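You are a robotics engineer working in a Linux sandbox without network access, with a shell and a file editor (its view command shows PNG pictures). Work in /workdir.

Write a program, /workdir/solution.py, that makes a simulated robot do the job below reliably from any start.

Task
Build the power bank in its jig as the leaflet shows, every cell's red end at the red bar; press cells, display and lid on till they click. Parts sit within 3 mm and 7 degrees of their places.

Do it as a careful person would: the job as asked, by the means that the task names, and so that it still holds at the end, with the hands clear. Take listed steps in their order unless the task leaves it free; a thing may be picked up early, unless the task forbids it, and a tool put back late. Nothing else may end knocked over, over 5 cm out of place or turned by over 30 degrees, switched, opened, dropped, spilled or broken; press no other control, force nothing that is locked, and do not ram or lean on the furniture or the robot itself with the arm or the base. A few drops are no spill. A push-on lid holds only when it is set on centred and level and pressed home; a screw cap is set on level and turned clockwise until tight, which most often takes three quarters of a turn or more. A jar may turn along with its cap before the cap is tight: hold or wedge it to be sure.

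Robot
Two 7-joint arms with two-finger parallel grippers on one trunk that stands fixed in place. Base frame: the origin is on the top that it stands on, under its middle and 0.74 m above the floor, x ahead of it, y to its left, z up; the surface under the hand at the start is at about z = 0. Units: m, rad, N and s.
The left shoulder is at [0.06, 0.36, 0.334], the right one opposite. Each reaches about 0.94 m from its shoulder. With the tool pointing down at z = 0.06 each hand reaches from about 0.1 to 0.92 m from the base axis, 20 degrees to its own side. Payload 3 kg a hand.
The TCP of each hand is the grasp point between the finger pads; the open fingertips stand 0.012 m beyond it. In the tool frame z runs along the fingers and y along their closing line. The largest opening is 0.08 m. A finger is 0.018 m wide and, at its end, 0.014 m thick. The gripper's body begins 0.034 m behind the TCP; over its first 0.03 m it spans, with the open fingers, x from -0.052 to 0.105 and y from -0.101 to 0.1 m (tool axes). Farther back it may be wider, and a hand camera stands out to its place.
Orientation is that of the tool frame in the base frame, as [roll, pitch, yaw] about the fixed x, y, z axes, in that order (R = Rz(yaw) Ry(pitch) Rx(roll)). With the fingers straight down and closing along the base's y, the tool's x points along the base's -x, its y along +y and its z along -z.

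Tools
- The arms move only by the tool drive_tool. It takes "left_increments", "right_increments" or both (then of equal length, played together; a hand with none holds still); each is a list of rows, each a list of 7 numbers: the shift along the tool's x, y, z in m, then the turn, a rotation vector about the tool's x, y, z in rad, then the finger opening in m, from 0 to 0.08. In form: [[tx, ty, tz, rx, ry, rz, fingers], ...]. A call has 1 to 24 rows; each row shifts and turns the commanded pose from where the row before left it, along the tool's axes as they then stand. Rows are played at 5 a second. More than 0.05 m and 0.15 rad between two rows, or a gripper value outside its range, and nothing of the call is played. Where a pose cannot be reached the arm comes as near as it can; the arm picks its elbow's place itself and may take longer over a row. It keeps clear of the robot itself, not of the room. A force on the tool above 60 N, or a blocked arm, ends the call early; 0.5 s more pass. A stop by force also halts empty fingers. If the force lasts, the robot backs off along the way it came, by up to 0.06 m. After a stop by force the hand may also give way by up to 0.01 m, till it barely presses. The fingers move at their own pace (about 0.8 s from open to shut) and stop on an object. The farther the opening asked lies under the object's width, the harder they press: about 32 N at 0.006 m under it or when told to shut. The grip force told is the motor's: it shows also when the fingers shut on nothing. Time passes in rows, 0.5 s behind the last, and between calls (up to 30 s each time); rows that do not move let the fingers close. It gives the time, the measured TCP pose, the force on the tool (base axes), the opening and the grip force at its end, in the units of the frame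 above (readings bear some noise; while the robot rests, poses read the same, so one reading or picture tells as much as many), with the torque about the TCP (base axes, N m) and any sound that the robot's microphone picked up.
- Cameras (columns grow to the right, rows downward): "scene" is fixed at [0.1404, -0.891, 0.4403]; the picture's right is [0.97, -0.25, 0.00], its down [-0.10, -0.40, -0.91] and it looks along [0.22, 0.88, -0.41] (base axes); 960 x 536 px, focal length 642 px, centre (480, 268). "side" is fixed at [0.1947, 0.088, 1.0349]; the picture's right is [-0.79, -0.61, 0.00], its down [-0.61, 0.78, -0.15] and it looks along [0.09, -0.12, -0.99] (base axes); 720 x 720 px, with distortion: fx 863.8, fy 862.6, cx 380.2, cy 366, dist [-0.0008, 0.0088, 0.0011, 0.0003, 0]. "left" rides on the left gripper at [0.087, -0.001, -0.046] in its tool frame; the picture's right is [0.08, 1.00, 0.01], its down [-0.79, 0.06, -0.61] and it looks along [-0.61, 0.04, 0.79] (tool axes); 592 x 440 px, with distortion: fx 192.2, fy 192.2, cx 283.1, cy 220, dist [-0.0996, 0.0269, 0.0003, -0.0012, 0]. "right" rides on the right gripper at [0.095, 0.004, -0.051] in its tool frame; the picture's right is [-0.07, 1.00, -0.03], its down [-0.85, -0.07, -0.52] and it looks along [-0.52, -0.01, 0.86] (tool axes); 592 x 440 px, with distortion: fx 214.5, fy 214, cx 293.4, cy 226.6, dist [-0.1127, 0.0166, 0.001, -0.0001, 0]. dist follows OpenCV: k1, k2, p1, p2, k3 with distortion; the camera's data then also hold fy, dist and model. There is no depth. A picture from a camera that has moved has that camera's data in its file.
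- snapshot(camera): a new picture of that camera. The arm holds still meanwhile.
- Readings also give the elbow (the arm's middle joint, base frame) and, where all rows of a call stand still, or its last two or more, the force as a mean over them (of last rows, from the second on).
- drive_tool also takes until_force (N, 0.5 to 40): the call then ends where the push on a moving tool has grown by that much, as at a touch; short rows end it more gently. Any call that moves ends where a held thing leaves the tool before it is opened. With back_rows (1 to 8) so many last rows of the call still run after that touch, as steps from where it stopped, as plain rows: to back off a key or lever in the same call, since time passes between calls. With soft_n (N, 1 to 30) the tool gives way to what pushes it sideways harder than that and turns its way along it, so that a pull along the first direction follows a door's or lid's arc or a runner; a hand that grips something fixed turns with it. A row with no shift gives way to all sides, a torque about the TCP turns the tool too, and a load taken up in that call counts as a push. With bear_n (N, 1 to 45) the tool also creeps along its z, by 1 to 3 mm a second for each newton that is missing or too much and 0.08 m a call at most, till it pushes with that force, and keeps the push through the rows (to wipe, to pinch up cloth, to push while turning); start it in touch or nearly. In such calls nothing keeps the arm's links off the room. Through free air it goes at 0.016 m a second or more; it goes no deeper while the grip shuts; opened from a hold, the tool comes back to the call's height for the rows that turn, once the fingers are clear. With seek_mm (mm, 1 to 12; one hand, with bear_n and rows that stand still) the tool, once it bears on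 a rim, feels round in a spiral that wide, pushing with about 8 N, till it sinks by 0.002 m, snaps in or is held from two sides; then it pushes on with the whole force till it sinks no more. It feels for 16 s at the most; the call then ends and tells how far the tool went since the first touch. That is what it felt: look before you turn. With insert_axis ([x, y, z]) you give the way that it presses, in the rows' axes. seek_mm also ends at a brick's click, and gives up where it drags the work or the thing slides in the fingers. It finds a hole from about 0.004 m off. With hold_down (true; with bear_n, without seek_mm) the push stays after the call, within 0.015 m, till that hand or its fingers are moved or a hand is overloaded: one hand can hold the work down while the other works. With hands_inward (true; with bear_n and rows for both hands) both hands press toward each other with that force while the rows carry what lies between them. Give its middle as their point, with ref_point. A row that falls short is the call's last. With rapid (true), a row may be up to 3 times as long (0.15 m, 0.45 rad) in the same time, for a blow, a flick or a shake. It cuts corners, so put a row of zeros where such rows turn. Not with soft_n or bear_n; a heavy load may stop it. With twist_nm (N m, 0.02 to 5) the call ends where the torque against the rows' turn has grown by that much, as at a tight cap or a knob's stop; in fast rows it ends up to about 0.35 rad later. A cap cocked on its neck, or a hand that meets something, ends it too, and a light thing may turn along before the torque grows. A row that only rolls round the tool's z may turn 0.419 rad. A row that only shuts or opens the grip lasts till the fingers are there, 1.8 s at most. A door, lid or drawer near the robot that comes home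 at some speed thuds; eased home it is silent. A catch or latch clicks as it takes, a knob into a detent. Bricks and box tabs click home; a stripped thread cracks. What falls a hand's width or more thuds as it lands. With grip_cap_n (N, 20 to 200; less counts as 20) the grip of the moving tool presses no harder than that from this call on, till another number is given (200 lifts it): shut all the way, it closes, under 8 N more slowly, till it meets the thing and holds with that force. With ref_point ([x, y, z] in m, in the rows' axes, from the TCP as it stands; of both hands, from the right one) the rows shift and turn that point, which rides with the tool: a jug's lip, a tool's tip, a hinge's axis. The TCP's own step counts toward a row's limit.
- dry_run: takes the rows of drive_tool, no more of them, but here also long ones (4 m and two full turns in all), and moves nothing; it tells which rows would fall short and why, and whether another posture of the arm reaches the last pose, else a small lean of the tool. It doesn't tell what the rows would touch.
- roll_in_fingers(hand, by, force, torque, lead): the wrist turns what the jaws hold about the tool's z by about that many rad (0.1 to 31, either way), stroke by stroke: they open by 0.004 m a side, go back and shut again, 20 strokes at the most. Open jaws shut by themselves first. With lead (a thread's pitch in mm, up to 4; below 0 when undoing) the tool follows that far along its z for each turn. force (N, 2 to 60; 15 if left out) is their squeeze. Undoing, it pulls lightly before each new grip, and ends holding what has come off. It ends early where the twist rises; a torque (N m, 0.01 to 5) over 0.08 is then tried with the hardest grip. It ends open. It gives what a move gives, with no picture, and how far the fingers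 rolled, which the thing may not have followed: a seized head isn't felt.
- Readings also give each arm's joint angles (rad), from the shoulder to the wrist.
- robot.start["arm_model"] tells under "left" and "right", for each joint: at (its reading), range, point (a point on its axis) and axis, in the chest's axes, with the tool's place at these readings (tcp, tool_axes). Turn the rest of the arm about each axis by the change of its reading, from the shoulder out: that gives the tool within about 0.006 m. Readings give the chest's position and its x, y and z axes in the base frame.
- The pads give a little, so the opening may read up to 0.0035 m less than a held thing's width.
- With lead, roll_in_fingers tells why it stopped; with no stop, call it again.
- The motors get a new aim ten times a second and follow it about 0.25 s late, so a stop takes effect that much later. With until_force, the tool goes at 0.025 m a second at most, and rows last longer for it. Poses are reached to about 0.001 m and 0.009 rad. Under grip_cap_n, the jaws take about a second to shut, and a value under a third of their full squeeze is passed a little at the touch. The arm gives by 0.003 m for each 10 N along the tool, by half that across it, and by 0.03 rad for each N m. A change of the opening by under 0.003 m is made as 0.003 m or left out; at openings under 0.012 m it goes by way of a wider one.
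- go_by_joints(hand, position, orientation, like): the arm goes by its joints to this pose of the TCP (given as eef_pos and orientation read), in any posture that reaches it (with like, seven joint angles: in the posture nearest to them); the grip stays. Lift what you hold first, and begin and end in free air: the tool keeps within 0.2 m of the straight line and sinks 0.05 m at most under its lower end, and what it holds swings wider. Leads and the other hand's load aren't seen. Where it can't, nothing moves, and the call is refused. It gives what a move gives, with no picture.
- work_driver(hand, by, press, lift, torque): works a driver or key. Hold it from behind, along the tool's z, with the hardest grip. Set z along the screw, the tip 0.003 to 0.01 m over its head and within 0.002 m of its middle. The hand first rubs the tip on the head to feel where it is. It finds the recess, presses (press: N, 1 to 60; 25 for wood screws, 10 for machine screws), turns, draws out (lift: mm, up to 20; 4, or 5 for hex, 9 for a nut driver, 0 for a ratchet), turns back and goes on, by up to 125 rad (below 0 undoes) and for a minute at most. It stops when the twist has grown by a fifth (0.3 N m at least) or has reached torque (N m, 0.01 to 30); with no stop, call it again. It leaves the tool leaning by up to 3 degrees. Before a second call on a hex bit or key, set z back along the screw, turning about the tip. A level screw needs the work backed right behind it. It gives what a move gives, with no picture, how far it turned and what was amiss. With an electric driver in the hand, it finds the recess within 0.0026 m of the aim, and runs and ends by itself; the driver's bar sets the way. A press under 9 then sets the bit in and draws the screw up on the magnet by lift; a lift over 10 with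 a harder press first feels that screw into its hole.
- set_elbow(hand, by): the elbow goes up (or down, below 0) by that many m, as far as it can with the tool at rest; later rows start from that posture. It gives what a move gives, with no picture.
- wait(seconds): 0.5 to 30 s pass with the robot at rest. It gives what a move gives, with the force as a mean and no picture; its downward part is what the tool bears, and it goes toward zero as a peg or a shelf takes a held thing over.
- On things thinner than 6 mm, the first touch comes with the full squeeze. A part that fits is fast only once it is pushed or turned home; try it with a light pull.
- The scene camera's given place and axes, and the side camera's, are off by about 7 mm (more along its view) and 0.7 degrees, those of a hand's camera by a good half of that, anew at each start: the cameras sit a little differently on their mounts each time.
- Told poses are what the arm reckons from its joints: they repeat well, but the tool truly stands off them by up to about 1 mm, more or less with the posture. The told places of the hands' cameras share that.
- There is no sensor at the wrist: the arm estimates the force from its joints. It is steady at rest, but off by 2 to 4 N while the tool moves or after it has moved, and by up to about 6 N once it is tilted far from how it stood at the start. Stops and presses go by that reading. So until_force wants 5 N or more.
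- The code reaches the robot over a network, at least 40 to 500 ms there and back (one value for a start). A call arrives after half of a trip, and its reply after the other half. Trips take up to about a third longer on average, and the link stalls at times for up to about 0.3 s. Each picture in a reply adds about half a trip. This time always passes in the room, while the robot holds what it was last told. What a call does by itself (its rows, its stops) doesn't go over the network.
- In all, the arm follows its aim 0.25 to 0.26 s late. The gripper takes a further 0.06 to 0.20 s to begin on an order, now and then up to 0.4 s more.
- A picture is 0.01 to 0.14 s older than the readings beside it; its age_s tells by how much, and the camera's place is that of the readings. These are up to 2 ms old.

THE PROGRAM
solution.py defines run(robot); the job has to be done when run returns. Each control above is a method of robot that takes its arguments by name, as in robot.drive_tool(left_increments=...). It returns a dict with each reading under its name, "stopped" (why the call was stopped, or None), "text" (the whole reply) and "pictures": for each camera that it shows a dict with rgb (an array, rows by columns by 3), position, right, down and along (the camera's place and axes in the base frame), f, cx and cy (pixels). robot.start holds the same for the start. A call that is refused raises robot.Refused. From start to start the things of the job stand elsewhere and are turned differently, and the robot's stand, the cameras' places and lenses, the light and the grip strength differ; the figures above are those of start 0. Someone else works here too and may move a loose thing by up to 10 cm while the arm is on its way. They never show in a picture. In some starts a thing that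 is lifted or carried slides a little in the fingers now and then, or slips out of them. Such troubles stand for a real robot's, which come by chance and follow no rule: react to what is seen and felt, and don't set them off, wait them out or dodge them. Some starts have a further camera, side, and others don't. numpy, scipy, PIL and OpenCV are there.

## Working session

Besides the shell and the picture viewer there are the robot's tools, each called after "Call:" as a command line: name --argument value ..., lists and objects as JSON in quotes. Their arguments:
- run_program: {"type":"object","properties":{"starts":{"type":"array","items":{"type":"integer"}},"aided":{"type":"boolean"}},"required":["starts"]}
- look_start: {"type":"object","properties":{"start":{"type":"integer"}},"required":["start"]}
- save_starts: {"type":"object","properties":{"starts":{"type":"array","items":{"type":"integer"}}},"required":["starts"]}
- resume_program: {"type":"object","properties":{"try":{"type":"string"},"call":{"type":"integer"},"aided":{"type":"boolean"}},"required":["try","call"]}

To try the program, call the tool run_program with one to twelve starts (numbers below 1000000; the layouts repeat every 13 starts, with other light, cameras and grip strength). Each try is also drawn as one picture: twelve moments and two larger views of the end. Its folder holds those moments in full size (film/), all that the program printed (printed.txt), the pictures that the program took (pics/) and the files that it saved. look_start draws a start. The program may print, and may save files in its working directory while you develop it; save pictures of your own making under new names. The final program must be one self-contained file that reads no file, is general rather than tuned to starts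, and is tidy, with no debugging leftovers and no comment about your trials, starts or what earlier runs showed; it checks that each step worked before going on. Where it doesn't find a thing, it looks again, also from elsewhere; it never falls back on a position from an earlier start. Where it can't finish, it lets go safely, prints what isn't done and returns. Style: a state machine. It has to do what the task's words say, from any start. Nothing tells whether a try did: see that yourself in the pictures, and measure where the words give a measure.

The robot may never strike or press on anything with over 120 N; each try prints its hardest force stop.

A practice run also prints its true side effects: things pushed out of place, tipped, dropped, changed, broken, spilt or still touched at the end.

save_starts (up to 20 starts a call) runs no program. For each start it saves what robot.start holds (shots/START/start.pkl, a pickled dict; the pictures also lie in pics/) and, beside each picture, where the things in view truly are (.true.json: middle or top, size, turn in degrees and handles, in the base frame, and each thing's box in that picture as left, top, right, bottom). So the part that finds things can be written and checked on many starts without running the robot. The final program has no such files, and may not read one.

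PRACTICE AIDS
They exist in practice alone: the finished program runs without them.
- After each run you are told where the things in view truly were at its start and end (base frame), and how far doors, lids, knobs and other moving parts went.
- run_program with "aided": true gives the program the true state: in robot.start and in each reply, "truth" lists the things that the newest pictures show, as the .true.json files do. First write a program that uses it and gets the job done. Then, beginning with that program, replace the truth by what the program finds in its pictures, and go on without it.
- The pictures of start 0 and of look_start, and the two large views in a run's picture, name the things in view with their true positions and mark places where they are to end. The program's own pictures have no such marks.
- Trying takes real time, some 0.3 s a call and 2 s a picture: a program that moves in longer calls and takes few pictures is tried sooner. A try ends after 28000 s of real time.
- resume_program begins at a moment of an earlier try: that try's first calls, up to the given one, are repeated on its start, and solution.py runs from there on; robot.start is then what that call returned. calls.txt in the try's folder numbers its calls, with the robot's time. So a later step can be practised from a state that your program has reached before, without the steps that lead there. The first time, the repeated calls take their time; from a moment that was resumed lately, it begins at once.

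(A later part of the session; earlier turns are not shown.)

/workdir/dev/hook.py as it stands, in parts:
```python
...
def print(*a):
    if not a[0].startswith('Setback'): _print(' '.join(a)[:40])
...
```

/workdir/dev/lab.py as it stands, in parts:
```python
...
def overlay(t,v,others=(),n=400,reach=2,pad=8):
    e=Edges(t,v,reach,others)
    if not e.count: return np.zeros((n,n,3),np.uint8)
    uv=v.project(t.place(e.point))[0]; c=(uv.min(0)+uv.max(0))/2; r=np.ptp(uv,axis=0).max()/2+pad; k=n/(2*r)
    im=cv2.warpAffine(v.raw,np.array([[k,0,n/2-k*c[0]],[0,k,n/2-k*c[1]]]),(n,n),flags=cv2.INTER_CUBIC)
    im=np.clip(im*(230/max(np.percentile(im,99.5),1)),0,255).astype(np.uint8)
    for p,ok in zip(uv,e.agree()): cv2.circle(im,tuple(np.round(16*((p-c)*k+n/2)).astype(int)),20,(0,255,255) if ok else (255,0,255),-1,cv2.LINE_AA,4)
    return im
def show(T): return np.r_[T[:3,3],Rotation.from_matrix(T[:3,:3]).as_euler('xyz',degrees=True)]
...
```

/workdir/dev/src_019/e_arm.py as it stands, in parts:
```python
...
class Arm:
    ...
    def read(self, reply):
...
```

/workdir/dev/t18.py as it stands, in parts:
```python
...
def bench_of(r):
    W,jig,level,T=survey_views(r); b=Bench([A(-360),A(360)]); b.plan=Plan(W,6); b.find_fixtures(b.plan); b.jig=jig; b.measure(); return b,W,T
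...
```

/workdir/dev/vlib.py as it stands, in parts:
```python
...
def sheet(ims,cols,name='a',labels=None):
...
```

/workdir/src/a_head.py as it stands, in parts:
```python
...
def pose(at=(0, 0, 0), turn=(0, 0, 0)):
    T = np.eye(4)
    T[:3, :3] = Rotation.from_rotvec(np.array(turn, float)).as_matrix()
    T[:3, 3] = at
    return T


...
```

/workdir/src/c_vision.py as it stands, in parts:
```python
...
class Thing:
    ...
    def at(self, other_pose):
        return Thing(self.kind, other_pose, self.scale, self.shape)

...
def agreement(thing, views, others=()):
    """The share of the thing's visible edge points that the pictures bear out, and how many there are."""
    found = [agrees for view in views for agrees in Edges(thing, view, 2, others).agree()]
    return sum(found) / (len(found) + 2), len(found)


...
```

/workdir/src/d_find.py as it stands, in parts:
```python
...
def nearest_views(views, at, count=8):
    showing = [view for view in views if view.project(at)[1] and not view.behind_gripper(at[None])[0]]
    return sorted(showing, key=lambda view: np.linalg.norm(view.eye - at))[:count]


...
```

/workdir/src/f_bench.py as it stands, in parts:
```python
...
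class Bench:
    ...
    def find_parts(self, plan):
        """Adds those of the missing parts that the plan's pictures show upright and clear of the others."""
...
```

```bash
cd /workdir && cat src/c_vision.py; cat dev/hook.py dev/p2.py
```

```text
# ----------------------------------------------------------------------- cameras and edge fitting

MOUNT_DOUBT = np.r_[6.0, 6.0, 9.0, 0.015, 0.015, 0.015, np.full(7, 0.0007)]  # shift, turn, joint zeros
READING_DOUBT = np.r_[np.full(3, 0.06), np.full(3, 0.0002)]
EDGE_DOUBT = 0.6    # px
GAMMA = 1.6         # blur spreads light evenly, not pixel values
FAINT = 0.07        # weakest contrast that counts as an edge


def finger_boxes(gap):
    """Boxes that fill the two fingers, in tool axes."""
    pieces = ((9, 0, 15.2, -6.5, 12), (9, 6, 20, -14, -6.5), (9, 11, 26, -24, -14), (11, 11, 26.5, -36, -24))
    return np.array([np.sort([(-x, side * (gap / 2 + near), top), (x, side * (gap / 2 + far), end)], axis=0)
                     for x, near, far, top, end in pieces for side in (1, -1)])


PALM_BOX = np.array([[(-30.0, -104, -110), (30, 104, -32)]])


def crossed(points, eye, boxes):
    """Which of the lines of sight from the points to the eye pass through one of the boxes."""
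    way = eye - points
    way = np.where(np.abs(way) < 1e-6, 1e-6, way)[:, None]
    a, b = (boxes[:, 0] - points[:, None]) / way, (boxes[:, 1] - points[:, None]) / way
    enters, leaves = np.minimum(a, b).max(-1), np.maximum(a, b).min(-1)
    return ((enters < leaves) & (leaves > 0) & (enters < 1)).any(1)


class Rig:
    """An arm's joints and hand camera, with the measured errors of the camera's mount and the joints' zeros."""

    def __init__(self, model, chest):
        self.model, self.chest = model, chest
        self.camera = np.eye(4)     # in tool axes
        self.error = np.zeros(13)
        self.balance = np.ones(3, np.float32)
        self.green = np.zeros(3, np.float32)    # weights that tell how much greener than the bench top a colour is

    def joint_lines(self, joints):
        T, axes, points = self.chest, [], []
        for axis, point, turn in zip(self.model["axis"], self.model["point"], np.subtract(joints, self.model["at"])):
            axis, point = unit(np.array(axis)), 1000 * np.array(point)
            axes.append(T[:3, :3] @ axis)
            points.append(carry(T, point))
            T = T @ pose(point, axis * turn) @ pose(-point)
        return np.array(axes), np.array(points)

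    def joint_effect(self, joints, at):
        """How a pose at this place shifts and turns with each joint."""
        axes, points = self.joint_lines(joints)
        return np.c_[np.cross(axes, at - points), axes].T

    def true_pose(self, told, joints):
        return nudged(told, self.joint_effect(joints, told[:3, 3]) @ self.error[6:])


class View:
    """A picture from a hand camera."""

    def __init__(self, picture, rig, joints, gap):
        self.rig, self.joints, self.gap = rig, joints, gap
        self.raw = picture["rgb"]
        self.focus = np.array([picture["f"], picture.get("fy", picture["f"])])
        self.centre = np.array([picture["cx"], picture["cy"]]) - 0.5
        self.lens = np.array(picture.get("dist", np.zeros(5)), float)
        self.size = np.array(self.raw.shape[1::-1])
        axes = Rotation.from_matrix(np.c_[picture["right"], picture["down"], picture["along"]])
        self.told = pose(1000 * np.array(picture["position"]), axes.as_rotvec())
        self.effect = np.c_[np.kron(np.eye(2), self.told[:3, :3]), rig.joint_effect(joints, self.told[:3, 3])]
        self.develop()
        self.correct()

    def develop(self):
        self.rgb = cv2.GaussianBlur(self.raw * self.rig.balance, (0, 0), 0.6)

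    def correct(self):
        self.pose = nudged(self.told, self.effect @ self.rig.error)
        self.eye = self.pose[:3, 3]
        self.tool = self.rig.true_pose(self.told @ inverse(self.rig.camera), self.joints)

    def project(self, points):
        """Pixels of the points, and which of them lie in the picture."""
        local = (points - self.eye) @ self.pose[:3, :3]
        x, y = np.clip(np.moveaxis(local[..., :2] / np.maximum(local[..., 2:], 1), -1, 0), -4, 4)
        k1, k2, p1, p2, k3 = self.lens
        r = x * x + y * y
        bulge = 1 + r * (k1 + r * (k2 + r * k3))
        pixels = np.stack([x * bulge + 2 * p1 * x * y + p2 * (r + 2 * x * x),
                           y * bulge + 2 * p2 * x * y + p1 * (r + 2 * y * y)], -1) * self.focus + self.centre
        unfolded = (r < 4) & (1 + r * (3 * k1 + r * (5 * k2 + r * 7 * k3)) > 0.3)
        return pixels, (local[..., 2] > 20) & unfolded & ((pixels > 4) & (pixels < self.size - 5)).all(-1)

    def rays(self, pixels):
        """Lines of sight through the pixels, in the camera's axes."""
        matrix = np.array([[self.focus[0], 0, self.centre[0]], [0, self.focus[1], self.centre[1]], [0, 0, 1]])
        flat = cv2.undistortPointsIter(np.array(pixels, float).reshape(-1, 1, 2), matrix, self.lens,
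                                       None, None, (3, 40, 1e-6)).reshape(-1, 2)
        return unit(np.c_[flat, np.ones(len(flat))])

    def colours(self, pixels):
        return cv2.remap(self.rgb, pixels.astype(np.float32), None, cv2.INTER_CUBIC, borderMode=cv2.BORDER_REPLICATE)

    def behind_gripper(self, points, margin=1.5):
        to_tool = inverse(self.tool)
        boxes = np.r_[finger_boxes(self.gap), PALM_BOX] + margin * np.array([[-1], [1]])
        return crossed(carry(to_tool, points), carry(to_tool, self.eye), boxes)

    def covered(self, grid):
        """The same for a fine grid of places."""
        coarse = grid[::4, ::4]
        hidden = self.behind_gripper(coarse.reshape(-1, 3), 4).reshape(coarse.shape[:2])
        return np.kron(hidden, np.ones((4, 4), bool))[:grid.shape[0], :grid.shape[1]]


class Thing:
    def __init__(self, kind, at, scale, shape=None):
        self.kind, self.pose, self.scale = kind, at, scale
        self.shape = shape or SHAPES[kind]

    def place(self, points):
        return carry(self.pose, self.scale * np.asarray(points, float))

    def local(self, points):
        return carry(inverse(self.pose), points) / self.scale

    @property
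    def middle(self):
        return self.place(self.shape.middle)

    @property
    def upright(self):
        return self.pose[2, 2] > 0.85

    @property
    def radius(self):
        return self.scale * np.linalg.norm(self.shape.size) / 2

    def corners(self, margin=0):
        return self.place(np.where(CORNERS, self.shape.high + margin, self.shape.low - margin))

    def at(self, other_pose):
        return Thing(self.kind, other_pose, self.scale, self.shape)

    def turned(self, turn):
        """The thing turned about its middle, in its own axes."""
        middle = self.scale * self.shape.middle
        return self.at(self.pose @ pose(middle, turn) @ pose(-middle))

    def distances(self, points):
        """How far each point lies outside the thing; below 0 inside it."""
        low, high = self.shape.solids.transpose(1, 2, 0)[..., None]
        local = np.ascontiguousarray(self.local(points).T)[:, None]
        beyond = np.maximum(low - local, local - high, order="C")
        return self.scale * (np.sqrt((np.maximum(beyond, 0) ** 2).sum(0)) + np.minimum(beyond.max(0), 0)).min(0)

    def hides(self, points, eye, margin):
        return crossed(self.local(points), self.local(eye), self.shape.solids + margin * np.array([[-1], [1]]))


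def tints(rgb, rig):
    """How white, black, red, blue, green and yellow the colours are."""
    r, g, b = np.moveaxis(rgb, -1, 0)
    darkest, lightest = np.minimum(np.minimum(r, g), b), np.maximum(np.maximum(r, g), b)
    return np.stack([darkest, -lightest, r - 1.25 * g, 1.5 * (b - g), rgb @ rig.green, r - b])


@functools.lru_cache(48)
def tinted(view, colour, blur):
    image = tints(view.rgb, view.rig)[colour].copy()
    return cv2.GaussianBlur(image, (0, 0), blur) if blur else image


def edges_in_view(thing, view, others):
    """The thing's edge points that nothing hides, their colours, their pixels and the way out across each."""
    point, tangent, out, colour = thing.shape.seen_from(thing.local(view.eye))
    placed = thing.place(point)
    pixel, shows = view.project(placed)
    across = unit(view.project(thing.place(point + 0.1 * tangent))[0] - pixel)[:, ::-1] * (1, -1)
    across *= np.where(dot(across, view.project(thing.place(point + 0.1 * out))[0] - pixel) < 0, -1, 1)[:, None]
    if shows.any():
        shows &= ~view.behind_gripper(placed) & ~thing.hides(placed, view.eye, -0.35)
        for other in others:
            if other is not thing and np.linalg.norm(other.middle - thing.middle) < other.radius + thing.radius + 60:
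                shows &= ~other.hides(placed, view.eye, 0.3)
    return point[shows], colour[shows], pixel[shows], across[shows]


class Edges:
    """A thing's edge points as a picture shows them, each looked for within reach px of where it should be."""

    def __init__(self, thing, view, reach, others=()):
        self.thing, self.view = thing, view
        self.point, self.colour, pixel, across = edges_in_view(thing, view, others)
        self.count, self.contrast, self.plane = len(pixel), np.zeros(0), np.zeros((0, 3))
        if self.count:
            along = across[:, ::-1] * (-1, 1)
            offset = self.search(pixel, along, across, reach + 2 * thing.shape.glints)
            pixel = pixel + (offset - thing.shape.glints * np.median(offset).clip(-1.5, 3))[:, None] * across
            plane = np.cross(view.rays(pixel), view.rays(pixel + along))
            self.plane = plane / (dot(plane, view.rays(pixel + across)) + 1e-12)[:, None]

    def search(self, pixel, along, across, reach):
        """Offsets of the edges: the face's colour picks each one, and the step in colour there pins it down."""
        offsets = np.arange(-round(2 * reach) - 6, round(2 * reach) + 7) / 2
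        line = pixel[:, None] + offsets[:, None] * across[:, None]
        rgb = sum(self.view.colours(line + aside * along[:, None]) for aside in (-0.7, 0, 0.7)) / 3
        each = np.arange(self.count)
        tint = tints(rgb, self.view.rig)[self.colour, each]
        drop = (tint[:, :-6] + tint[:, 1:-5] - tint[:, 5:-1] - tint[:, 6:])[:, 3:-3] / 2
        best = np.argmax(drop * np.exp(-0.5 * (offsets[6:-6] / reach) ** 2), 1) + 6
        inside, outside = rgb[each, best - 3], rgb[each, best + 3]
        self.contrast = drop[each, best - 6] / (np.maximum(inside, outside).max(-1) + 25)
        rgb = np.maximum(rgb, 0) ** GAMMA
        change = rgb[each, best - 3] - rgb[each, best + 3]
        change = change + 2 * change.mean(-1, keepdims=True)
        slope = np.pad(dot(rgb[:, :-2] - rgb[:, 2:], change[:, None]), ((0, 0), (1, 1)))
        best = best + np.argmax(slope[each[:, None], best[:, None] + np.arange(-2, 3)], 1) - 2
        before, peak, after = (slope[each, best + k] for k in (-1, 0, 1))
        self.contrast[(before > peak) | (after > peak)] = 0
        return offsets[best] + np.clip(0.25 * (after - before) / np.maximum(2 * peak - before - after, 1e-6), -0.5, 0.5)

    def errors(self):
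        """For each point: how many px it lies off its edge, how that grows with its place, and the place."""
        placed = self.thing.place(self.point)
        sight = placed - self.view.eye
        distance = np.linalg.norm(sight, axis=1, keepdims=True)
        gradient = self.plane @ self.view.pose[:3, :3].T / distance
        return dot(gradient, sight), gradient, placed

    def weights(self, error, tolerance):
        trust = np.clip((self.contrast - FAINT / 2) / (3 * FAINT), 0, 1)
        return trust / (1 + (error / tolerance) ** 2) ** 2 / EDGE_DOUBT ** 2

    def agree(self, tolerance=0.8):
        return (np.abs(self.errors()[0]) < tolerance) & (self.contrast > FAINT)


def sensitivity(gradient, placed, pivot):
    return np.c_[gradient, np.cross(placed - pivot, gradient)]


def stiffness(shift, turn, axes=np.eye(3)):
    """How firmly a pose is believed, from the doubt in its shifts along and turns about the given axes."""
    frame = np.kron(np.eye(2), axes)
    return frame @ np.diag(1 / np.r_[shift, turn] ** 2.0) @ frame.T


def agreement(thing, views, others=()):
    """The share of the thing's visible edge points that the pictures bear out, and how many there are."""
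    found = [agrees for view in views for agrees in Edges(thing, view, 2, others).agree()]
    return sum(found) / (len(found) + 2), len(found)


def slide(thing, views, steps, others=(), blur=0):
    """Nudges the thing by that one of the steps at which its edges show best. Coarse steps want blurred pictures."""
    total = np.zeros(len(steps))
    for view in views:
        found = edges_in_view(thing, view, others)
        point, colour, pixel, across = (column[::1 + len(column) // 70 if blur else 1] for column in found)
        placed = thing.place(point)
        moves = [np.broadcast_to(way, placed.shape) for way in (X, Y, Z)]
        moves += [np.cross(way, placed - thing.pose[:3, 3]) for way in (X, Y, Z)]
        effect = np.stack([view.project(placed + 0.01 * move)[0] - pixel for move in moves], 1) / 0.01
        at = np.float32(pixel[:, None]) + np.float32(steps) @ np.float32(effect)
        for own in np.unique(colour):
            inside, outside = (cv2.remap(tinted(view, own, blur), at[colour == own] + np.float32(side * across[colour == own, None]),
                                         None, cv2.INTER_LINEAR, borderMode=cv2.BORDER_REPLICATE) for side in (-1, 1 + 1.5 * blur))
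            total += np.tanh((inside - outside) / 40).sum(0)
    thing.pose = nudged(thing.pose, steps[np.argmax(total - 1e-3 * np.abs(steps).sum(1))])


def shake(thing, views, others=()):
    """Brings a thing from a rough guess, which may be tilted wrongly too, near to its edges."""
    dice, size = np.random.default_rng(0), thing.shape.size
    levers = np.maximum(np.sqrt(size @ size - size ** 2) / 2, 25)
    for spread, blur in ((7, 2), (5, 2), (3.5, 2), (2.5, 1), (1.5, 1), (1, 1)):
        jolts = spread * dice.normal(size=(1200, 6)) * np.linspace(0, 1.2, 1200)[:, None] ** 0.3
        turn = jolts[:, 3:] / levers @ thing.pose[:3, :3].T
        shift = jolts[:, :3] * (0.6, 0.6, 1) + np.cross(turn, thing.pose[:3, 3] - thing.middle)
        slide(thing, views, np.c_[shift, turn], others, blur)


def slide_lengthwise(thing, views, others=()):
    """Long edges and the shell's bays fit at many places along a thing; it lies where the fewest of them overhang."""
    size = thing.shape.size
    if size.max() > 55:
        steps = np.outer(sorted(range(-10, 11), key=abs), size == size.max()) * thing.scale * PITCH / 8
        shares = [agreement(thing.at(thing.pose @ pose(step)), views, others)[0] - 0.01 * step.any() for step in steps]
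        thing.pose = thing.pose @ pose(steps[np.argmax(shares)])


def lattice(*spans):
    """Every combination of evenly spread values; each span is (largest value, count to each side)."""
    return np.array(list(itertools.product(*(np.linspace(-most, most, 2 * count + 1) for most, count in spans))))


def fit(thing, views, belief, expected=None, others=(), reaches=(5, 3, 1.5, 1.5)):
    """Moves the thing till its edges lie on the pictures'. Returns how firmly they hold it there."""
< truncated lines 301-333 >
...ew.effect, dot(gradient, placed - thing.pose[:3, 3]) / thing.scale,
                             sensitivity(gradient, placed, thing.pose[:3, 3]), camera, error]
                slots = np.r_[13 * rigs.index(view.rig) + np.arange(13), first - 1,
                              first + 6 * index + np.arange(6), size + np.arange(7)]
                joint[np.ix_(slots, slots)] += rows.T * edges.weights(error, 0.4 * reach) @ rows
            own = slice(size, size + 6)
            joint -= joint[:, own] @ np.linalg.solve(joint[own, own], joint[own])
            firmness += joint[:size, :size]
            pull += joint[:size, -1]
        step = -np.linalg.solve(firmness, pull)
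        for index, rig in enumerate(rigs):
            rig.error = rig.error + step[13 * index:13 * index + 13]
        for thing, own_step in zip(things, step[first:].reshape(-1, 6)):
            thing.pose, thing.scale = nudged(thing.pose, own_step), thing.scale + step[first - 1]
        for view in views:
            view.correct()


def plan_view(view, height, grain, radius):
    """The picture as seen from straight above, on the level at this height: image, what is seen, places."""
    steps = np.arange(-radius, radius, grain, dtype=np.float32)
    places = np.dstack([*np.meshgrid(view.eye[0] + steps, view.eye[1] - steps), np.full((len(steps),) * 2, height)])
    pixels, seen = view.project(places)
    return view.colours(pixels), seen & ~view.covered(places), places


def landmarks(view):
    """Lines of sight, in the camera's axes, to distinct spots of a picture, and their descriptions."""
    grain = 0.8 * view.eye[2] / view.focus[0]
    image, seen, places = plan_view(view, 0, grain, 1.5 * view.eye[2])
    grey = image.mean(-1)
    grey = np.clip(grey * 220 / np.percentile(grey[seen], 99), 0, 255).astype(np.uint8)
    spots, looks = cv2.SIFT_create(900, contrastThreshold=0.02).detectAndCompute(
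        grey, cv2.erode(seen.astype(np.uint8), np.ones((9, 9))))
    small = [i for i, spot in enumerate(spots) if spot.size < 10]
    if len(small) < 3:
        return None
    at = np.array([spots[i].pt for i in small]) - 0.25
    found = places[0, 0] + grain * np.c_[at[:, 0], -at[:, 1], np.zeros(len(at))]
    return unit((found - view.eye) @ view.pose[:3, :3]), looks[small]


def meeting(eyes, rays):
    """Where pairs of lines of sight come nearest, how far along each that is, and by what angle they miss."""
    base, normal = eyes[1] - eyes[0], np.cross(rays[0], rays[1])
    lengths = np.array([dot(np.cross(base, ray), normal) for ray in rays[::-1]]) / (dot(normal, normal) + 1e-12)
    miss = dot(base, unit(normal)) / (np.hypot(*lengths) + 1e-6)
    return (eyes + lengths[..., None] * rays).mean(0), lengths, miss


def calibrate_by_landmarks(views, rigs):
    """Finds the rigs' errors from spots that show in two pictures. Returns the spots' places."""
    marks = [landmarks(view) for view in views]
    owners, sights = [], []
    for i, j in itertools.combinations([i for i, mark in enumerate(marks) if mark], 2):
        if 50 < np.linalg.norm(views[i].eye - views[j].eye) < 300:
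            for best, second in cv2.BFMatcher().knnMatch(marks[i][1], marks[j][1], k=2):
                if best.distance < min(0.75 * second.distance, 220):
                    owners.append((i, j))
                    sights.append((marks[i][0][best.queryIdx], marks[j][0][best.trainIdx]))
    owners, sights = np.array(owners, int).reshape(-1, 2).T, np.array(sights).reshape(-1, 2, 3).transpose(1, 0, 2)

    def meet(errors):
        poses = np.array([nudged(view.told, view.effect @ errors.reshape(-1, 13)[rigs.index(view.rig)])
                          for view in views])[owners]
        return meeting(poses[..., :3, 3], np.einsum("knij,knj->kni", poses[..., :3, :3], sights))

    errors, doubt = np.concatenate([rig.error for rig in rigs]), np.tile(MOUNT_DOUBT, len(rigs))
    for tolerance in np.geomspace(0.03, 0.0015, 12):
        places, lengths, miss = meet(errors)
        sound = (lengths.min(0) > 100) & (lengths.max(0) < 600) & (places[:, 2] > -40)
        rows = np.array([(meet(errors + 1e-3 * step)[2] - miss) * 1e3 for step in np.diag(doubt)]).T
        weighted = rows.T * sound / (1 + (miss / tolerance) ** 2) ** 2 / (3 * tolerance) ** 2
        errors = errors - doubt * np.linalg.solve(weighted @ rows + np.eye(len(doubt)), weighted @ miss + errors / doubt)
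    for rig, error in zip(rigs, errors.reshape(-1, 13)):
        rig.error = error
    for view in views:
        view.correct()
    places, _, miss = meet(errors)
    return places[sound & (np.abs(miss) < 0.002)]


def balance_colours(rig, views):
    """Takes the palest things that a camera has seen for white, and the commonest green for the bench top's."""
    own = [view for view in views if view.rig is rig]
    rgb = np.concatenate([cv2.resize(view.raw, (74, 55), interpolation=cv2.INTER_AREA).reshape(-1, 3) for view in own])
    rgb = rgb[rgb.max(1) < 245]
    white = rgb[rgb.min(1) >= np.percentile(rgb.min(1), 90)].mean(0)
    rig.balance = (180 / white).astype(np.float32)
    rgb = rgb * rig.balance
    r, g, b = np.median(rgb[colour_maps(rgb[None])[TOP][0] > 0.5], axis=0)
    rig.green = np.float32([-2.4, (2.4 * r + 1.4 * b) / g, -1.4])
    for view in own:
        view.develop()


# ======================================================================= DEV ONLY
import time, pickle, os, copy, traceback
np.set_printoptions(precision=2, suppress=True, linewidth=220)
_LOG=None; _T0=time.time()
_print=print
def log(*a): _print(*a,file=_LOG,flush=True)
def print(*a):
    if not a[0].startswith('Setback'): _print(' '.join(a)[:40])
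def show(T): return np.r_[T[:3,3],Rotation.from_matrix(T[:3,:3]).as_euler('xyz',degrees=True)]
def dshow(a,b):
    d=difference(inverse(b)@a,np.eye(4)); return np.r_[d[:3],np.degrees(d[3:])]
DROPS={}; _RNG=None
def _sabotage(k):
    j=_JOB
    if _STATE!='bring' or j.aside is not None or j.pecks or not DROPS.get(j.part.kind) or len(next(v for x,v in k.items() if x.endswith('increments')))<5: return False
    DROPS[j.part.kind]-=1; return True
def SETUP(job): pass
class Proxy:
    def __init__(s,r): s.r=r; s.start=r.start; s.Refused=r.Refused; s.n=0; s.truth=None; s.t={}
    def __getattr__(s,name):
        def call(**k):
            if name=='drive_tool' and _sabotage(k):
                key=next(x for x in k if x.endswith('increments')); rows=k[key]; i=_RNG.integers(1,len(rows)); rows=[list(x) for x in rows[:i+3]]
                for x in rows[i:]: x[6]=min(.08,_JOB.width/1000+.012)
                s.r.drive_tool(**{key:rows}); r=dict(s.r.drive_tool(**{key:[[0]*7]*3})); s.n+=2; r['stopped']='SABOTAGE: the held thing left the tool'
                log(f'    [{s.n}] sabotage left the tool at',np.round(1000*np.array(r[key.replace('increments','eef_pos')]))); return r
            t=time.time(); s.n+=1; r=getattr(s.r,name)(**k); s.t[name]=s.t.get(name,0)+time.time()-t
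            if r.get('truth'): s.truth=r['truth']
            if name=='drive_tool':
                extra=[l for l in r['text'].split('\n') if not l.startswith(('left_','right_','chest','clock','left joints','right joints'))]
                extra=[l for l in extra if 'as much as was asked' not in l and not l.startswith('stops so far')]
                if extra: log(f'    [{s.n}]',' / '.join(extra)[:400])
            if name=='go_by_joints': log(f'    [{s.n}] untwist')
            if name=='dry_run':
                bad=[f'{k}: {v}' for k,v in r.items() if 'fall short' in k]
                if bad and s.t.setdefault('bad',0)<60: s.t['bad']+=1; log(f'    [{s.n}] dry',bad[0][:200])
            return r
        return call
def _wrap(cls,name,after):
    f=getattr(cls,name)
    def g(self,*a,**k): return after(f,self,*a,**k)
    g.__name__=name; setattr(cls,name,g)
def _thing(t): return (t.kind,t.pose.copy(),t.scale)
def _look(f,arm):
    r=arm.robot.snapshot(camera=arm.name); p=r['pictures'][arm.name]; v=arm.view(p); v.n=arm.robot.n; j=_JOB; _LAST[:]=_LAST[-3:]+[v]
    q={k:x for k,x in p.items() if k!='rgb'}; q['png']=cv2.imencode('.png',p['rgb'])[1]
    pickle.dump(dict(pic=q,hand=arm.name,q=arm.joints,gap=arm.gap,n=v.n,state=_STATE,kind=j.part.kind if j.part else None,step=len(STEPS)-len(j.steps),hold=j.hold,truth=r.get('truth'),
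        rig=(arm.rig.error,arm.rig.camera,arm.rig.balance),things=[_thing(t) for t in j.bench.parts],part=j.part and _thing(j.part)),_VIEWS); _VIEWS.flush()
    if j.hold is not None and r.get('truth'):
        t=j.part.at(v.tool@j.hold); c=[x for x in r['truth'] if KIND.get(x['name'])==t.kind]
        if c:
            x=min(c,key=lambda x:np.linalg.norm(1000*np.array(x['centre'])-t.middle)); d=1000*np.array(x['centre'])-t.middle
            if np.abs(d).max()>1.6 or (x['tilt']>1 and t.kind!='cell'): log(f'    [{v.n}] TRUTH off',d@v.tool[:3,:3],'tilt',x['tilt'])
    return v
KIND={'power bank shell':'shell','red contact bar':'red bar','black contact bar':'black bar','power bank board':'board','port plate':'port plate','cell strap':'strap','lamp reflector':'reflector','power button':'button','round cell':'cell','charge display':'display','power bank lid':'lid'}
_wrap(Arm,'look',_look)
def _feel(f,arm,*stops,**k):
    r=f(arm,*stops,**k)
    if 'until_force' in k or 'bear_n' in k or (_STATE=='press' and k.get('stride',9)<2):
        log(f'    [{arm.robot.n}] {"seek" if "bear_n" in k else "feel"}',difference(arm.pose,raised(_JOB.seated_tool,_JOB.move.drop) if _STATE=='insert' else stops[-1])[:3],f'z {arm.pose[2,3]:.2f} F',arm.force,f'gap {arm.gap:.2f}')
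    return r
_wrap(Arm,'feel',_feel)
def _home(f,arm,T,*a,**k):
    n=arm.robot.n; f(arm,T,*a,**k); log('    home',arm.robot.n-n,difference(arm.pose,T)*(1,1,1,1e3,1e3,1e3))
_wrap(Arm,'home_in',_home)
def _sight(f,j,part,views,*a,**k):
    p=part.pose; r=f(j,part,views,*a,**k); log('    sight',[v.n for v in views],dshow(part.pose,p),np.array([agreement(part,[v],j.bench.parts)[0] for v in views]),f'foot {part.corners()[:,2].min()-j.bench.level:.2f}'); return r
_wrap(Job,'sight',_sight)
def _refit(f,j,views,*a,**k):
    B=[t for t in j.bench.built if t.kind in('shell','board')]; P=[t.pose for t in B]; r=f(j,views,*a,**k)
    if B: log('    base',[v.n for v in views],*[x for t,p in zip(B,P) for x in (dshow(t.pose,p)[[0,1,5]],round(agreement(t,views,j.bench.parts)[0],2))])
_wrap(Job,'refit_assembly',_refit)
def _inseat(f,j,part):
    r=f(j,part)
    if _STATE=='check': log('    verdict',r,np.array(j.off_seat(part)),'felt',j.felt_home,f'share {agreement(part,_LAST[-2:],j.bench.parts)[0]:.2f}')
    return r
_wrap(Job,'in_seat',_inseat); _LAST=[]
def _save(job):
    b=job.bench
    pickle.dump(dict(level=b.level,scale=b.scale,jig=_thing(b.jig),fixtures=[_thing(t) for t in b.fixtures],loose=[_thing(t) for t in b.loose],built=[_thing(t) for t in b.built],left=len(job.steps),arm=job.arms.index(job.arm),
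        arms=[({k:v for k,v in vars(a).items() if k not in('robot','rig')},vars(a.rig)) for a in job.arms],n=job.robot.n,top=b.plan.maps[TOP].astype(np.float16)),open(f'state{job.robot.n}.pkl','wb'))
def _load(robot,path):
    d=pickle.load(open(path,'rb')); arms=iter(d['arms']); init=Arm.__init__
    def fake(a,robot,name):
        av,rv=next(arms); vars(a).update(av); a.robot=robot; a.rig=Rig(None,None); vars(a.rig).update(rv)
    Arm.__init__=fake; job=Job(robot); Arm.__init__=init; b=job.bench
    b.level,b.scale,b.jig=d['level'],d['scale'],Thing(*d['jig'])
    for k in('fixtures','loose','built'): setattr(b,k,[Thing(*t) for t in d[k]])
    b.plan=Plan([],b.level+10); b.plan.maps[TOP]=d['top'].astype(np.float32)
    job.steps=STEPS[len(STEPS)-d['left']:]; job.arm=job.arms[d['arm']]; robot.n=d['n']
    return job
def run(robot):
    global _LOG,_VIEWS,_JOB,_STATE,_RNG
    _RNG=np.random.default_rng(int(sum(p['rgb'].sum() for p in robot.start.get('pictures',{}).values())))
    _LOG=open('log.txt','w'); _VIEWS=open('views.pkl','wb'); robot=Proxy(robot)
    job=_JOB=Job(robot) if not RESUME else _load(robot,RESUME)
    pickle.dump({a.name:(a.rig.model,a.rig.chest) for a in job.arms},open('rigs.pkl','wb'))
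    def state(f,j):
        global _STATE
        _STATE=f.__name__
        if _STATE=='next_step' and j.bench.jig:
            _save(j); log(f'== step {len(STEPS)-len(j.steps)} {j.steps[0].kind if j.steps else ""} call {robot.n} t {time.time()-_T0:.0f}')
            if len(STEPS)-len(j.steps)>=UNTIL: return None
        h=j.hold
        try: r=f(j)
        except (Setback,robot.Refused) as e: log(f'  !! {_STATE} [{robot.n}]',e); raise
        if _STATE=='survey':
            log(f'  scale {j.bench.scale:.4f} level {j.bench.level:.2f}','missing',[k for k in KIT if j.bench.missing(k)],[(t.kind,t.pose[:2,3].round()) for t in j.bench.fixtures[3:]],show(j.bench.jig.pose))
        elif _STATE=='approach' and j.move: log('  approach',j.arm.name,f'grip {j.move.grip.width:.0f} at {j.move.grip.at[0]:.0f} cost {j.move.cost:.1f} drop {j.move.drop:.1f}',j.move.pick[:3,3].round(),j.arm.coordinates(j.move.pick)[[3,4,6]],j.arm.coordinates(j.move.place)[[3,4,6]])
        elif _STATE=='grasp' and j.hold is not None: log('  grasp',f'gap-width {j.arm.gap-j.part.scale*j.move.grip.width:.2f} hold',show(DOWN@j.hold))
        elif h is not None and j.hold is not None and h is not j.hold: log(' ',_STATE,'hold change',difference(j.hold,h)*(1,1,1,57.3,57.3,57.3))
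        elif _STATE not in('next_step','insert','press','check','start'): log(' ',_STATE,'->',r and r.__name__)
        return r
    names=[n for n in list(vars(Job))]; names=names[names.index('start'):]
    for n in names:
        if not n.startswith('_'): _wrap(Job,n,state)
    if RESUME: job.start=job.next_step
    SETUP(job)
    try: job.run()
    except Exception: log(traceback.format_exc()); raise
    finally: log('END left',len(job.steps),'calls',robot.n,f't {time.time()-_T0:.0f}',{k:round(v) for k,v in robot.t.items()})
PATIENCE=14
def SETUP(job):
    DROPS.update({'red bar':int(_RNG.random()<.5),'black bar':int(_RNG.random()<.6),'port plate':int(_RNG.random()<.7),'cell':1,'strap':1,'display':2,'reflector':2,'button':2,'board':int(_RNG.random()<.35),'lid':int(_RNG.random()<.3)})
    search,give_up=Job.search,Job.give_up; seen={}
    def skip(j):
        log('  SKIP',j.step.kind); j.steps.pop(0); j.effort=j.presses=0; j.tried=[]; j.last_seen=None; return j.next_step
    def search2(j):
        if j.last_seen is None and j.step.kind not in('cell','board','shell') and seen.get(len(j.steps)): return skip(j)
        place=j.last_seen; r=search(j)
        if place is not None and j.step.kind!='cell':
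            seen[len(j.steps)]=1
            for x in j.robot.truth or []:
                if KIND.get(x['name'])==j.step.kind and x['tilt']>10: j.look_round(1000*np.array(x['centre']),j.yaw)
        return r
    def give_up2(j):
        r=give_up(j); return r if j.step.kind in('board','shell') else skip(j)
    Job.search,Job.give_up=search2,give_up2
```

```bash
cd /workdir && sed -n 298,336p src/c_vision.py; grep -h "out of reach" runs/01[89]_*/log.txt | cut -c1-330 | head -20; cat dev/lab.py; cat dev/t18.py; cat dev/sum.py
```

```text
def fit(thing, views, belief, expected=None, others=(), reaches=(5, 3, 1.5, 1.5)):
    """Moves the thing till its edges lie on the pictures'. Returns how firmly they hold it there."""
    expected = thing.pose if expected is None else expected
    for reach in reaches:
        found = [Edges(thing, view, reach, others) for view in views]
        for tolerance in (reach, 0.6 * reach, 0.4 * reach):
            firmness, pull = belief.copy(), belief @ difference(thing.pose, expected)
            for edges in found:
                error, gradient, placed = edges.errors()
                rows = sensitivity(gradient, placed, thing.pose[:3, 3])
                weighted = rows.T * edges.weights(error, tolerance) / max(1, reach / 1.5) ** 2 / (1 + edges.count / 60)
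                firmness += weighted @ rows
                pull += weighted @ error
            thing.pose = nudged(thing.pose, -np.linalg.solve(firmness, pull))
    return firmness


def calibrate_by_edges(things, views, rigs, reaches=(3, 2, 1.5, 1.5)):
    """Refines the rigs' errors, the things' poses and their common scale together. The first thing lies level."""
    first = 13 * len(rigs) + 1
    size = first + 6 * len(things)
    doubt = np.r_[np.tile(MOUNT_DOUBT, len(rigs)), 0.02, np.tile([3, 3, 3, 0.03, 0.03, 0.03], len(things))]
    tilt = slice(first + 3, first + 5)
    doubt[tilt] = 3e-4
    for reach in reaches:
        firmness, pull = np.diag(1 / doubt ** 2), np.zeros(size)
        pull[tilt] = np.cross(Z, things[0].pose[:3, 2])[:2] / doubt[tilt] ** 2
        pull[:first - 1] = np.concatenate([rig.error / MOUNT_DOUBT ** 2 for rig in rigs])
        for view in views:
            joint = np.diag(np.r_[np.zeros(size), 1 / READING_DOUBT ** 2, 0])
            for index, thing in enumerate(things):
                edges = Edges(thing, view, reach, things)
                error, gradient, placed = edges.errors()
                camera = -sensitivity(gradient, placed, view.eye)
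                rows = np.c_[camera @ view.effect, dot(gradient, placed - thing.pose[:3, 3]) / thing.scale,
                             sensitivity(gradient, placed, thing.pose[:3, 3]), camera, error]
                slots = np.r_[13 * rigs.index(view.rig) + np.arange(13), first - 1,
                              first + 6 * index + np.arange(6), size + np.arange(7)]
    [728] left hand out of reach, approached as far as the arm can: row 14 (row 14: the arm would meet the robot's body; short by 0.009 m and 0.105 rad) / hardest press of base, trunk or arm so far: 83 N
    [464] left hand out of reach, approached as far as the arm can: row 3 (row 3: joint 4, 7 at its end (1 is at the shoulder); short by 0.003 m and 0.0 rad)
    [702] left hand out of reach, approached as far as the arm can: row 4 (row 4: joint 2, 4 at its end (1 is at the shoulder); short by 0.006 m and 0.0 rad)
    [730] left hand out of reach, approached as far as the arm can: row 4 (row 4: the arm would meet the robot's body; short by 0.018 m and 0.07 rad)
    [1496] right hand out of reach, approached as far as the arm can: row 4 (row 4: the arm would meet the robot's body; short by 0.008 m and 0.0 rad)
    [946] right hand out of reach, approached as far as the arm can: row 10 (row 10: joint 6, 7 at its end (1 is at the shoulder); short by 0.004 m and 0.105 rad)
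    [978] right hand out of reach, approached as far as the arm can: row 4 (row 4: joint 4 at its end (1 is at the shoulder); short by 0.004 m and 0.0 rad)
    [829] right hand out of reach, approached as far as the arm can: row 4 (row 4: joint 4 at its end (1 is at the shoulder); short by 0.01 m and 0.017 rad)
import glob, pickle, sys, time, os
from vlib import sheet, up, load
for _f in sorted(glob.glob('/workdir/src/*.py')): exec(compile(open(_f).read(),_f,'exec'))
np.set_printoptions(precision=2, suppress=True, linewidth=200)
def mkviews(S,model):
    rigs={h:Rig(model[h],pose((0,0,334))) for h in ('left','right')}
    V=[]
    for s in S:
        v=View(s,rigs[s['hand']],s['q'],1000*s['gap']); v.rig.camera=inverse(pose(1000*np.array(s['p']),Rotation.from_euler('xyz',s['rpy']).as_rotvec()))@v.told; v.correct(); v.tag=s['tag']; v.truth=s.get('truth'); V.append(v)
    return V,rigs
def overlay(t,v,others=(),n=400,reach=2,pad=8):
    e=Edges(t,v,reach,others)
    if not e.count: return np.zeros((n,n,3),np.uint8)
    uv=v.project(t.place(e.point))[0]; c=(uv.min(0)+uv.max(0))/2; r=np.ptp(uv,axis=0).max()/2+pad; k=n/(2*r)
    im=cv2.warpAffine(v.raw,np.array([[k,0,n/2-k*c[0]],[0,k,n/2-k*c[1]]]),(n,n),flags=cv2.INTER_CUBIC)
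    im=np.clip(im*(230/max(np.percentile(im,99.5),1)),0,255).astype(np.uint8)
    for p,ok in zip(uv,e.agree()): cv2.circle(im,tuple(np.round(16*((p-c)*k+n/2)).astype(int)),20,(0,255,255) if ok else (255,0,255),-1,cv2.LINE_AA,4)
    return im
def show(T): return np.r_[T[:3,3],Rotation.from_matrix(T[:3,:3]).as_euler('xyz',degrees=True)]
def flat(x,y,z,yaw): return pose((x,y,z),(0,0,np.radians(yaw)))
KIND={'power bank shell':'shell','red contact bar':'red bar','black contact bar':'black bar','power bank board':'board','port plate':'port plate','cell strap':'strap','lamp reflector':'reflector','power button':'button','round cell':'cell','charge display':'display','power bank lid':'lid'}
def truth_things(truth):
    sc=[t for t in truth if t['name'] in('power bank shell','power bank lid')][0]['size'][0]*1000/186.8; out=[]
    for t in truth:
        if t['name'] in KIND:
            th=Thing(KIND[t['name']],flat(*(1000*np.array(t['centre'])),t['yaw']),sc); th.pose[:3,3]-=th.middle-th.pose[:3,3]; th.tilt=t['tilt']; out.append(th)
    return out
def surveyed(run):
    S=load(run); V,rigs=mkviews(S,S[0]['arm_model'])
    for r in rigs.values(): balance_colours(r,V)
    f=f'/workdir/runs/{run}/cal.pkl'
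    if not os.path.exists(f):
        P=calibrate_by_landmarks(V,list(rigs.values())); pickle.dump((P,[r.error for r in rigs.values()]),open(f,'wb'))
    P,E=pickle.load(open(f,'rb'))
    for r,e in zip(rigs.values(),E): r.error=e
    for v in V: v.correct()
    return V,rigs,P,truth_things(max((v.truth for v in V),key=lambda tr:sum(t['name'] in KIND for t in tr)))
LAY=[0,1,2,3,5,6,7,8,9,10,11,12]
def runviews(run):
    """views of a dev run, keyed by call number; rigs hold the last calibration"""
    d=glob.glob(f'/workdir/runs/{run}*')[0]; R=pickle.load(open(d+'/rigs.pkl','rb')); rigs={h:Rig(*R[h]) for h in R}; S=[]
    with open(d+'/views.pkl','rb') as f:
        while True:
            try: S.append(pickle.load(f))
            except Exception: break
    for s in S: r=rigs[s['hand']]; r.error,r.camera,r.balance=s['rig']
    class L(dict):
        def __missing__(self,n):
            s=self.S[n]; p=dict(s['pic']); p['rgb']=cv2.imdecode(p['png'],1); v=self[n]=View(p,rigs[s['hand']],s['q'],s['gap']); v.s=s; v.n=n
            v.things=[Thing(*t) for t in s['things']]; v.part=s['part'] and next((t for t in v.things if t.kind==s['part'][0] and np.allclose(t.pose,s['part'][1])),Thing(*s['part']))
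            return v
    V=L(); V.S={s['n']:s for s in S}
    for r in rigs.values():
        b=r.balance; own=[V[s['n']] for s in [s for s in S if rigs[s['hand']] is r][:15]]
        if own: balance_colours(r,own)
    return V,rigs
class FakeRobot:
    def __init__(s,k): s.start=pickle.load(open(f'/workdir/shots/{k}/start.pkl','rb'))
def offline_bench(k):
    arms=[Arm(FakeRobot(k),n) for n in('right','left')]; b=Bench(arms); f=f'/workdir/runs/005_start{k}/bench.pkl'
    if not os.path.exists(f):
        V,rigs,P,T=surveyed(f'005_start{k}'); plan=Plan(V,6); b.find_fixtures(plan); b.find_jig(plan); calibrate_by_edges([b.jig],V,list(rigs.values())); b.measure(); b.find_parts(plan)
        t=lambda t:(t.kind,t.pose,t.scale); pickle.dump((t(b.jig),[t(x) for x in b.fixtures],[t(x) for x in b.loose]),open(f,'wb'))
    j,F,L=pickle.load(open(f,'rb')); b.jig=Thing(*j); b.measure(); b.fixtures=[Thing(*x) for x in F]; b.loose=[Thing(*x) for x in L]
    for x in b.loose: x.pose=levelled(x)
    return b,arms
def crop(v,p,mm,n=420,pts=()):
    p=np.array(p,float); c=v.project(p)[0]; r=v.focus[0]*mm/np.linalg.norm(v.eye-p); kk=n/(2*r)
    im=cv2.warpAffine(v.raw,np.array([[kk,0,n/2-kk*c[0]],[0,kk,n/2-kk*c[1]]]),(n,n),flags=cv2.INTER_CUBIC)
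    im=np.clip(im*(240/max(1,np.percentile(im,99))),0,255).astype(np.uint8)
    for q in pts: cv2.circle(im,tuple(np.round((v.project(q)[0]-c)*kk+n/2).astype(int)),1,(255,0,0),-1)
    return im
def moved(run,a=0,b=1e9,least=3):
    V,_=runviews(run); last={}
    for n,s in V.S.items():
        for x in s['truth'] or []:
            c=np.array(x['centre'])*1000; L=last.setdefault(x['name'],[])
            if not any(np.linalg.norm(c-o)<least for o in (L if 'cell' in x['name'] and 'strap' not in x['name'] or 'mat' in x['name'] else L[-1:])):
                L.append(c)
                if a<=n<=b and (x['name'] in KIND or 'mat' in x['name'] or 'jig' in x['name']): print(n,s['state'],x['name'],c.astype(int),x['tilt'],x['yaw'])
def raws(run,ns,cols=3,k=1):
    V,_=runviews(run); sheet([cv2.resize(V[n].raw,None,fx=k,fy=k,interpolation=cv2.INTER_AREA) for n in ns],cols,labels=ns)
def survey_views(run):
    V,rigs=runviews(run); ns=[n for n,s in V.S.items() if s['state']=='survey']; S=V.S[max(ns)]
    late=next(s for n,s in V.S.items() if n>max(ns)); jig=Thing(*late['things'][0]); level=jig.pose[2,3]-8*jig.scale
    T=[]
    for n in ns[:30]:
        for x in V.S[n]['truth'] or []:
            c=1000*np.array(x['centre'])
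            if x['name'] in KIND and not any(k==KIND[x['name']] and np.linalg.norm(c-o)<12 for k,o,_ in T): T.append((KIND[x['name']],c,x['yaw']))
    return [V[n] for n in ns[:30]],jig,level,T
def planim(p,im=None):
    im=np.clip(p.rgb*1.3,0,255) if im is None else np.dstack([im*255]*3)
    return im.astype(np.uint8)[::-1,::-1]
def state_bench(run,n):
    d=pickle.load(open(f'/workdir/runs/{run}/state{n}.pkl','rb')); arms=[]
    for av,rv in d['arms']:
        a=Arm.__new__(Arm); vars(a).update(av); a.rig=Rig(None,None); vars(a.rig).update(rv); arms.append(a)
    b=Bench(arms); b.level,b.scale,b.jig=d['level'],d['scale'],Thing(*d['jig'])
    for k in('fixtures','loose','built'): setattr(b,k,[Thing(*t) for t in d[k]])
    b.plan=Plan([],b.level+10); b.plan.maps[TOP]=d['top'].astype(np.float32); return b,arms
def face(v,t,o,u,w,k=8):
    """picture rectified on a face of a thing: origin o, half spans u, w (part axes)"""
    u,w=np.array(u,float),np.array(w,float); a,b=(np.linspace(-1,1,int(2*k*np.linalg.norm(x))+1) for x in(u,w))
    P=t.place(np.array(o,float)+a[None,:,None]*u-b[:,None,None]*w); im=v.colours(v.project(P)[0])
    return np.clip(im*240/np.percentile(im,99),0,255).astype(np.uint8)
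exec(open('lab.py').read())
class A:
    def __init__(s,y): s.shoulder=np.array([60,y,334.])
def bench_of(r):
    W,jig,level,T=survey_views(r); b=Bench([A(-360),A(360)]); b.plan=Plan(W,6); b.find_fixtures(b.plan); b.jig=jig; b.measure(); return b,W,T
def test(r):
    b,W,T=bench_of(r); b.find_parts(b.plan); out=[]
    for k,c,yaw in T:
        m=[t for t in b.loose if t.kind==k and np.linalg.norm(t.middle-c)<12]
        if not m: out.append(f'MISS {k} {c[:2]}')
        elif np.linalg.norm(m[0].middle-c)>2.5: out.append(f'off {k} {(m[0].middle-c).round()}')
    for t in b.loose:
        if not any(t.kind==k and np.linalg.norm(t.middle-c)<12 for k,c,_ in T): out.append(f'FALSE {t.kind} {t.middle.round()}')
    sh={}
    for t in b.loose: sh[t.kind]=min(sh.get(t.kind,1),agreement(t,nearest_views(W,t.middle),b.parts)[0])
    return r[1:3]+'_'+r.split('start')[1],out,{k:round(float(v),2) for k,v in sh.items() if v<0.58}
if __name__=='__main__':
    import multiprocessing as mp; cv2.setNumThreads(1)
    runs=[d.split('/')[-1] for d in sorted(glob.glob('/workdir/runs/'+sys.argv[1]))]
    with mp.Pool(2) as P:
        for x in P.imap(test,runs): print(*x,flush=True)
import sys,glob,re,collections
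for d in sorted(glob.glob(f'/workdir/runs/{sys.argv[1]}*'),key=lambda d:int(d.split('start')[-1])):
    try: L=open(d+'/log.txt').read().split('\n')
    except Exception: continue
    step='survey'; ev=collections.OrderedDict(); 
    for l in L:
        if l.startswith('== step'): step=' '.join(l.split()[2:4])
        m=re.match(r'  !! (\w+) \[(\d+)\] (.*)',l)
        k=None
        if m: k=m[1]+':'+('SLIP' if 'left the tool' in l else m[3].replace('the ','')[:38])
        elif 'bring hold' in l: k='bring'
        elif 'make_room ->' in l: k='room'
        elif 'search ->' in l: k='search'
        elif 'Traceback' in l: k='CRASH'
        if k: ev.setdefault(step,collections.Counter())[k]+=1
    print(d.split('/')[-1],re.search(r"missing (\[.*?\])",'\n'.join(L))[1] if any('missing' in l for l in L) else '',[l for l in L if l][-1][:32])
    for s,c in ev.items():
        if dict(c)!={'bring':1}: print('    ',s,'|',', '.join(k+(f' x{n}' if n>1 else '') for k,n in c.items()))
```

```bash
cd /workdir/dev && time python t18.py '01[89]_*' 2>&1 | cut -c1-220
```

```text
18_26 ['off red bar [-0. -1.  3.]'] {}
18_27 [] {'red bar': 0.5}
18_28 ['off red bar [-2.  1.  3.]'] {}
18_29 [] {}
18_30 [] {}
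18_31 [] {}
18_32 [] {}
18_33 ['off red bar [-0. -1.  4.]'] {'red bar': 0.52}
18_34 [] {}
18_35 [] {}
18_37 [] {}
18_38 [] {}
19_39 [] {}
19_40 ['MISS red bar [466.  49.]', 'FALSE red bar [463.  72.  11.]'] {'red bar': 0.48}
19_41 [] {}
19_43 [] {}
19_44 [] {}
19_45 [] {}
19_46 [] {}
19_47 [] {}
19_48 [] {'button': 0.56}
19_49 [] {'strap': 0.56}
19_50 [] {}
19_51 [] {}
real	5m50.409s
user	11m18.987s
sys	0m2.174s
```

```bash
cd /workdir/dev && cat > t40.py <<'E'
exec(open('t18.py').read().split("def test")[0])
b,W,T=bench_of('019_start40'); b.find_parts(b.plan)
t=[x for x in b.loose if x.kind=='red bar'][0]; c=[x for x in T if x[0]=='red bar'][0]; print(c,show(t.pose))
near=nearest_views(W,t.middle)
for s in range(-36,37,3):
    u=t.at(t.pose@pose(s*X)); print(s,u.middle,np.array(agreement(u,near,[x for x in b.parts if x is not t])))
sheet([overlay(t,v,b.parts,n=500) for v in near[:6]],3)
E
python t40.py
```

```text
('red bar', array([466.,  49.,   7.]), -86.0) [463.05  72.     1.67   0.    -0.   -86.08]
-36 [460.59 107.92  10.53] [  0.3 428. ]
-33 [460.8  104.93  10.53] [  0.34 430.  ]
-30 [461.   101.93  10.53] [  0.34 432.  ]
-27 [461.21  98.94  10.53] [  0.36 434.  ]
-24 [461.41  95.95  10.53] [  0.35 458.  ]
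-21 [461.62  92.95  10.53] [  0.36 460.  ]
-18 [461.82  89.96  10.53] [  0.37 462.  ]
-15 [462.03  86.97  10.53] [  0.4 463. ]
-12 [462.23  83.98  10.53] [  0.4 466. ]
-9 [462.44  80.98  10.53] [  0.42 468.  ]
-6 [462.64  77.99  10.53] [  0.44 469.  ]
-3 [462.85  75.    10.53] [  0.46 470.  ]
0 [463.05  72.    10.53] [  0.48 471.  ]
3 [463.26  69.01  10.53] [  0.49 472.  ]
6 [463.46  66.02  10.53] [  0.49 473.  ]
9 [463.67  63.02  10.53] [  0.53 474.  ]
12 [463.87  60.03  10.53] [  0.52 475.  ]
15 [464.08  57.04  10.53] [  0.52 476.  ]
18 [464.28  54.05  10.53] [  0.53 477.  ]
21 [464.49  51.05  10.53] [  0.55 480.  ]
24 [464.69  48.06  10.53] [  0.6 480. ]
27 [464.9   45.07  10.53] [  0.58 480.  ]
30 [465.1   42.07  10.53] [  0.63 451.  ]
33 [465.31  39.08  10.53] [  0.6 446. ]
36 [465.51  36.09  10.53] [  0.64 428.  ]
```

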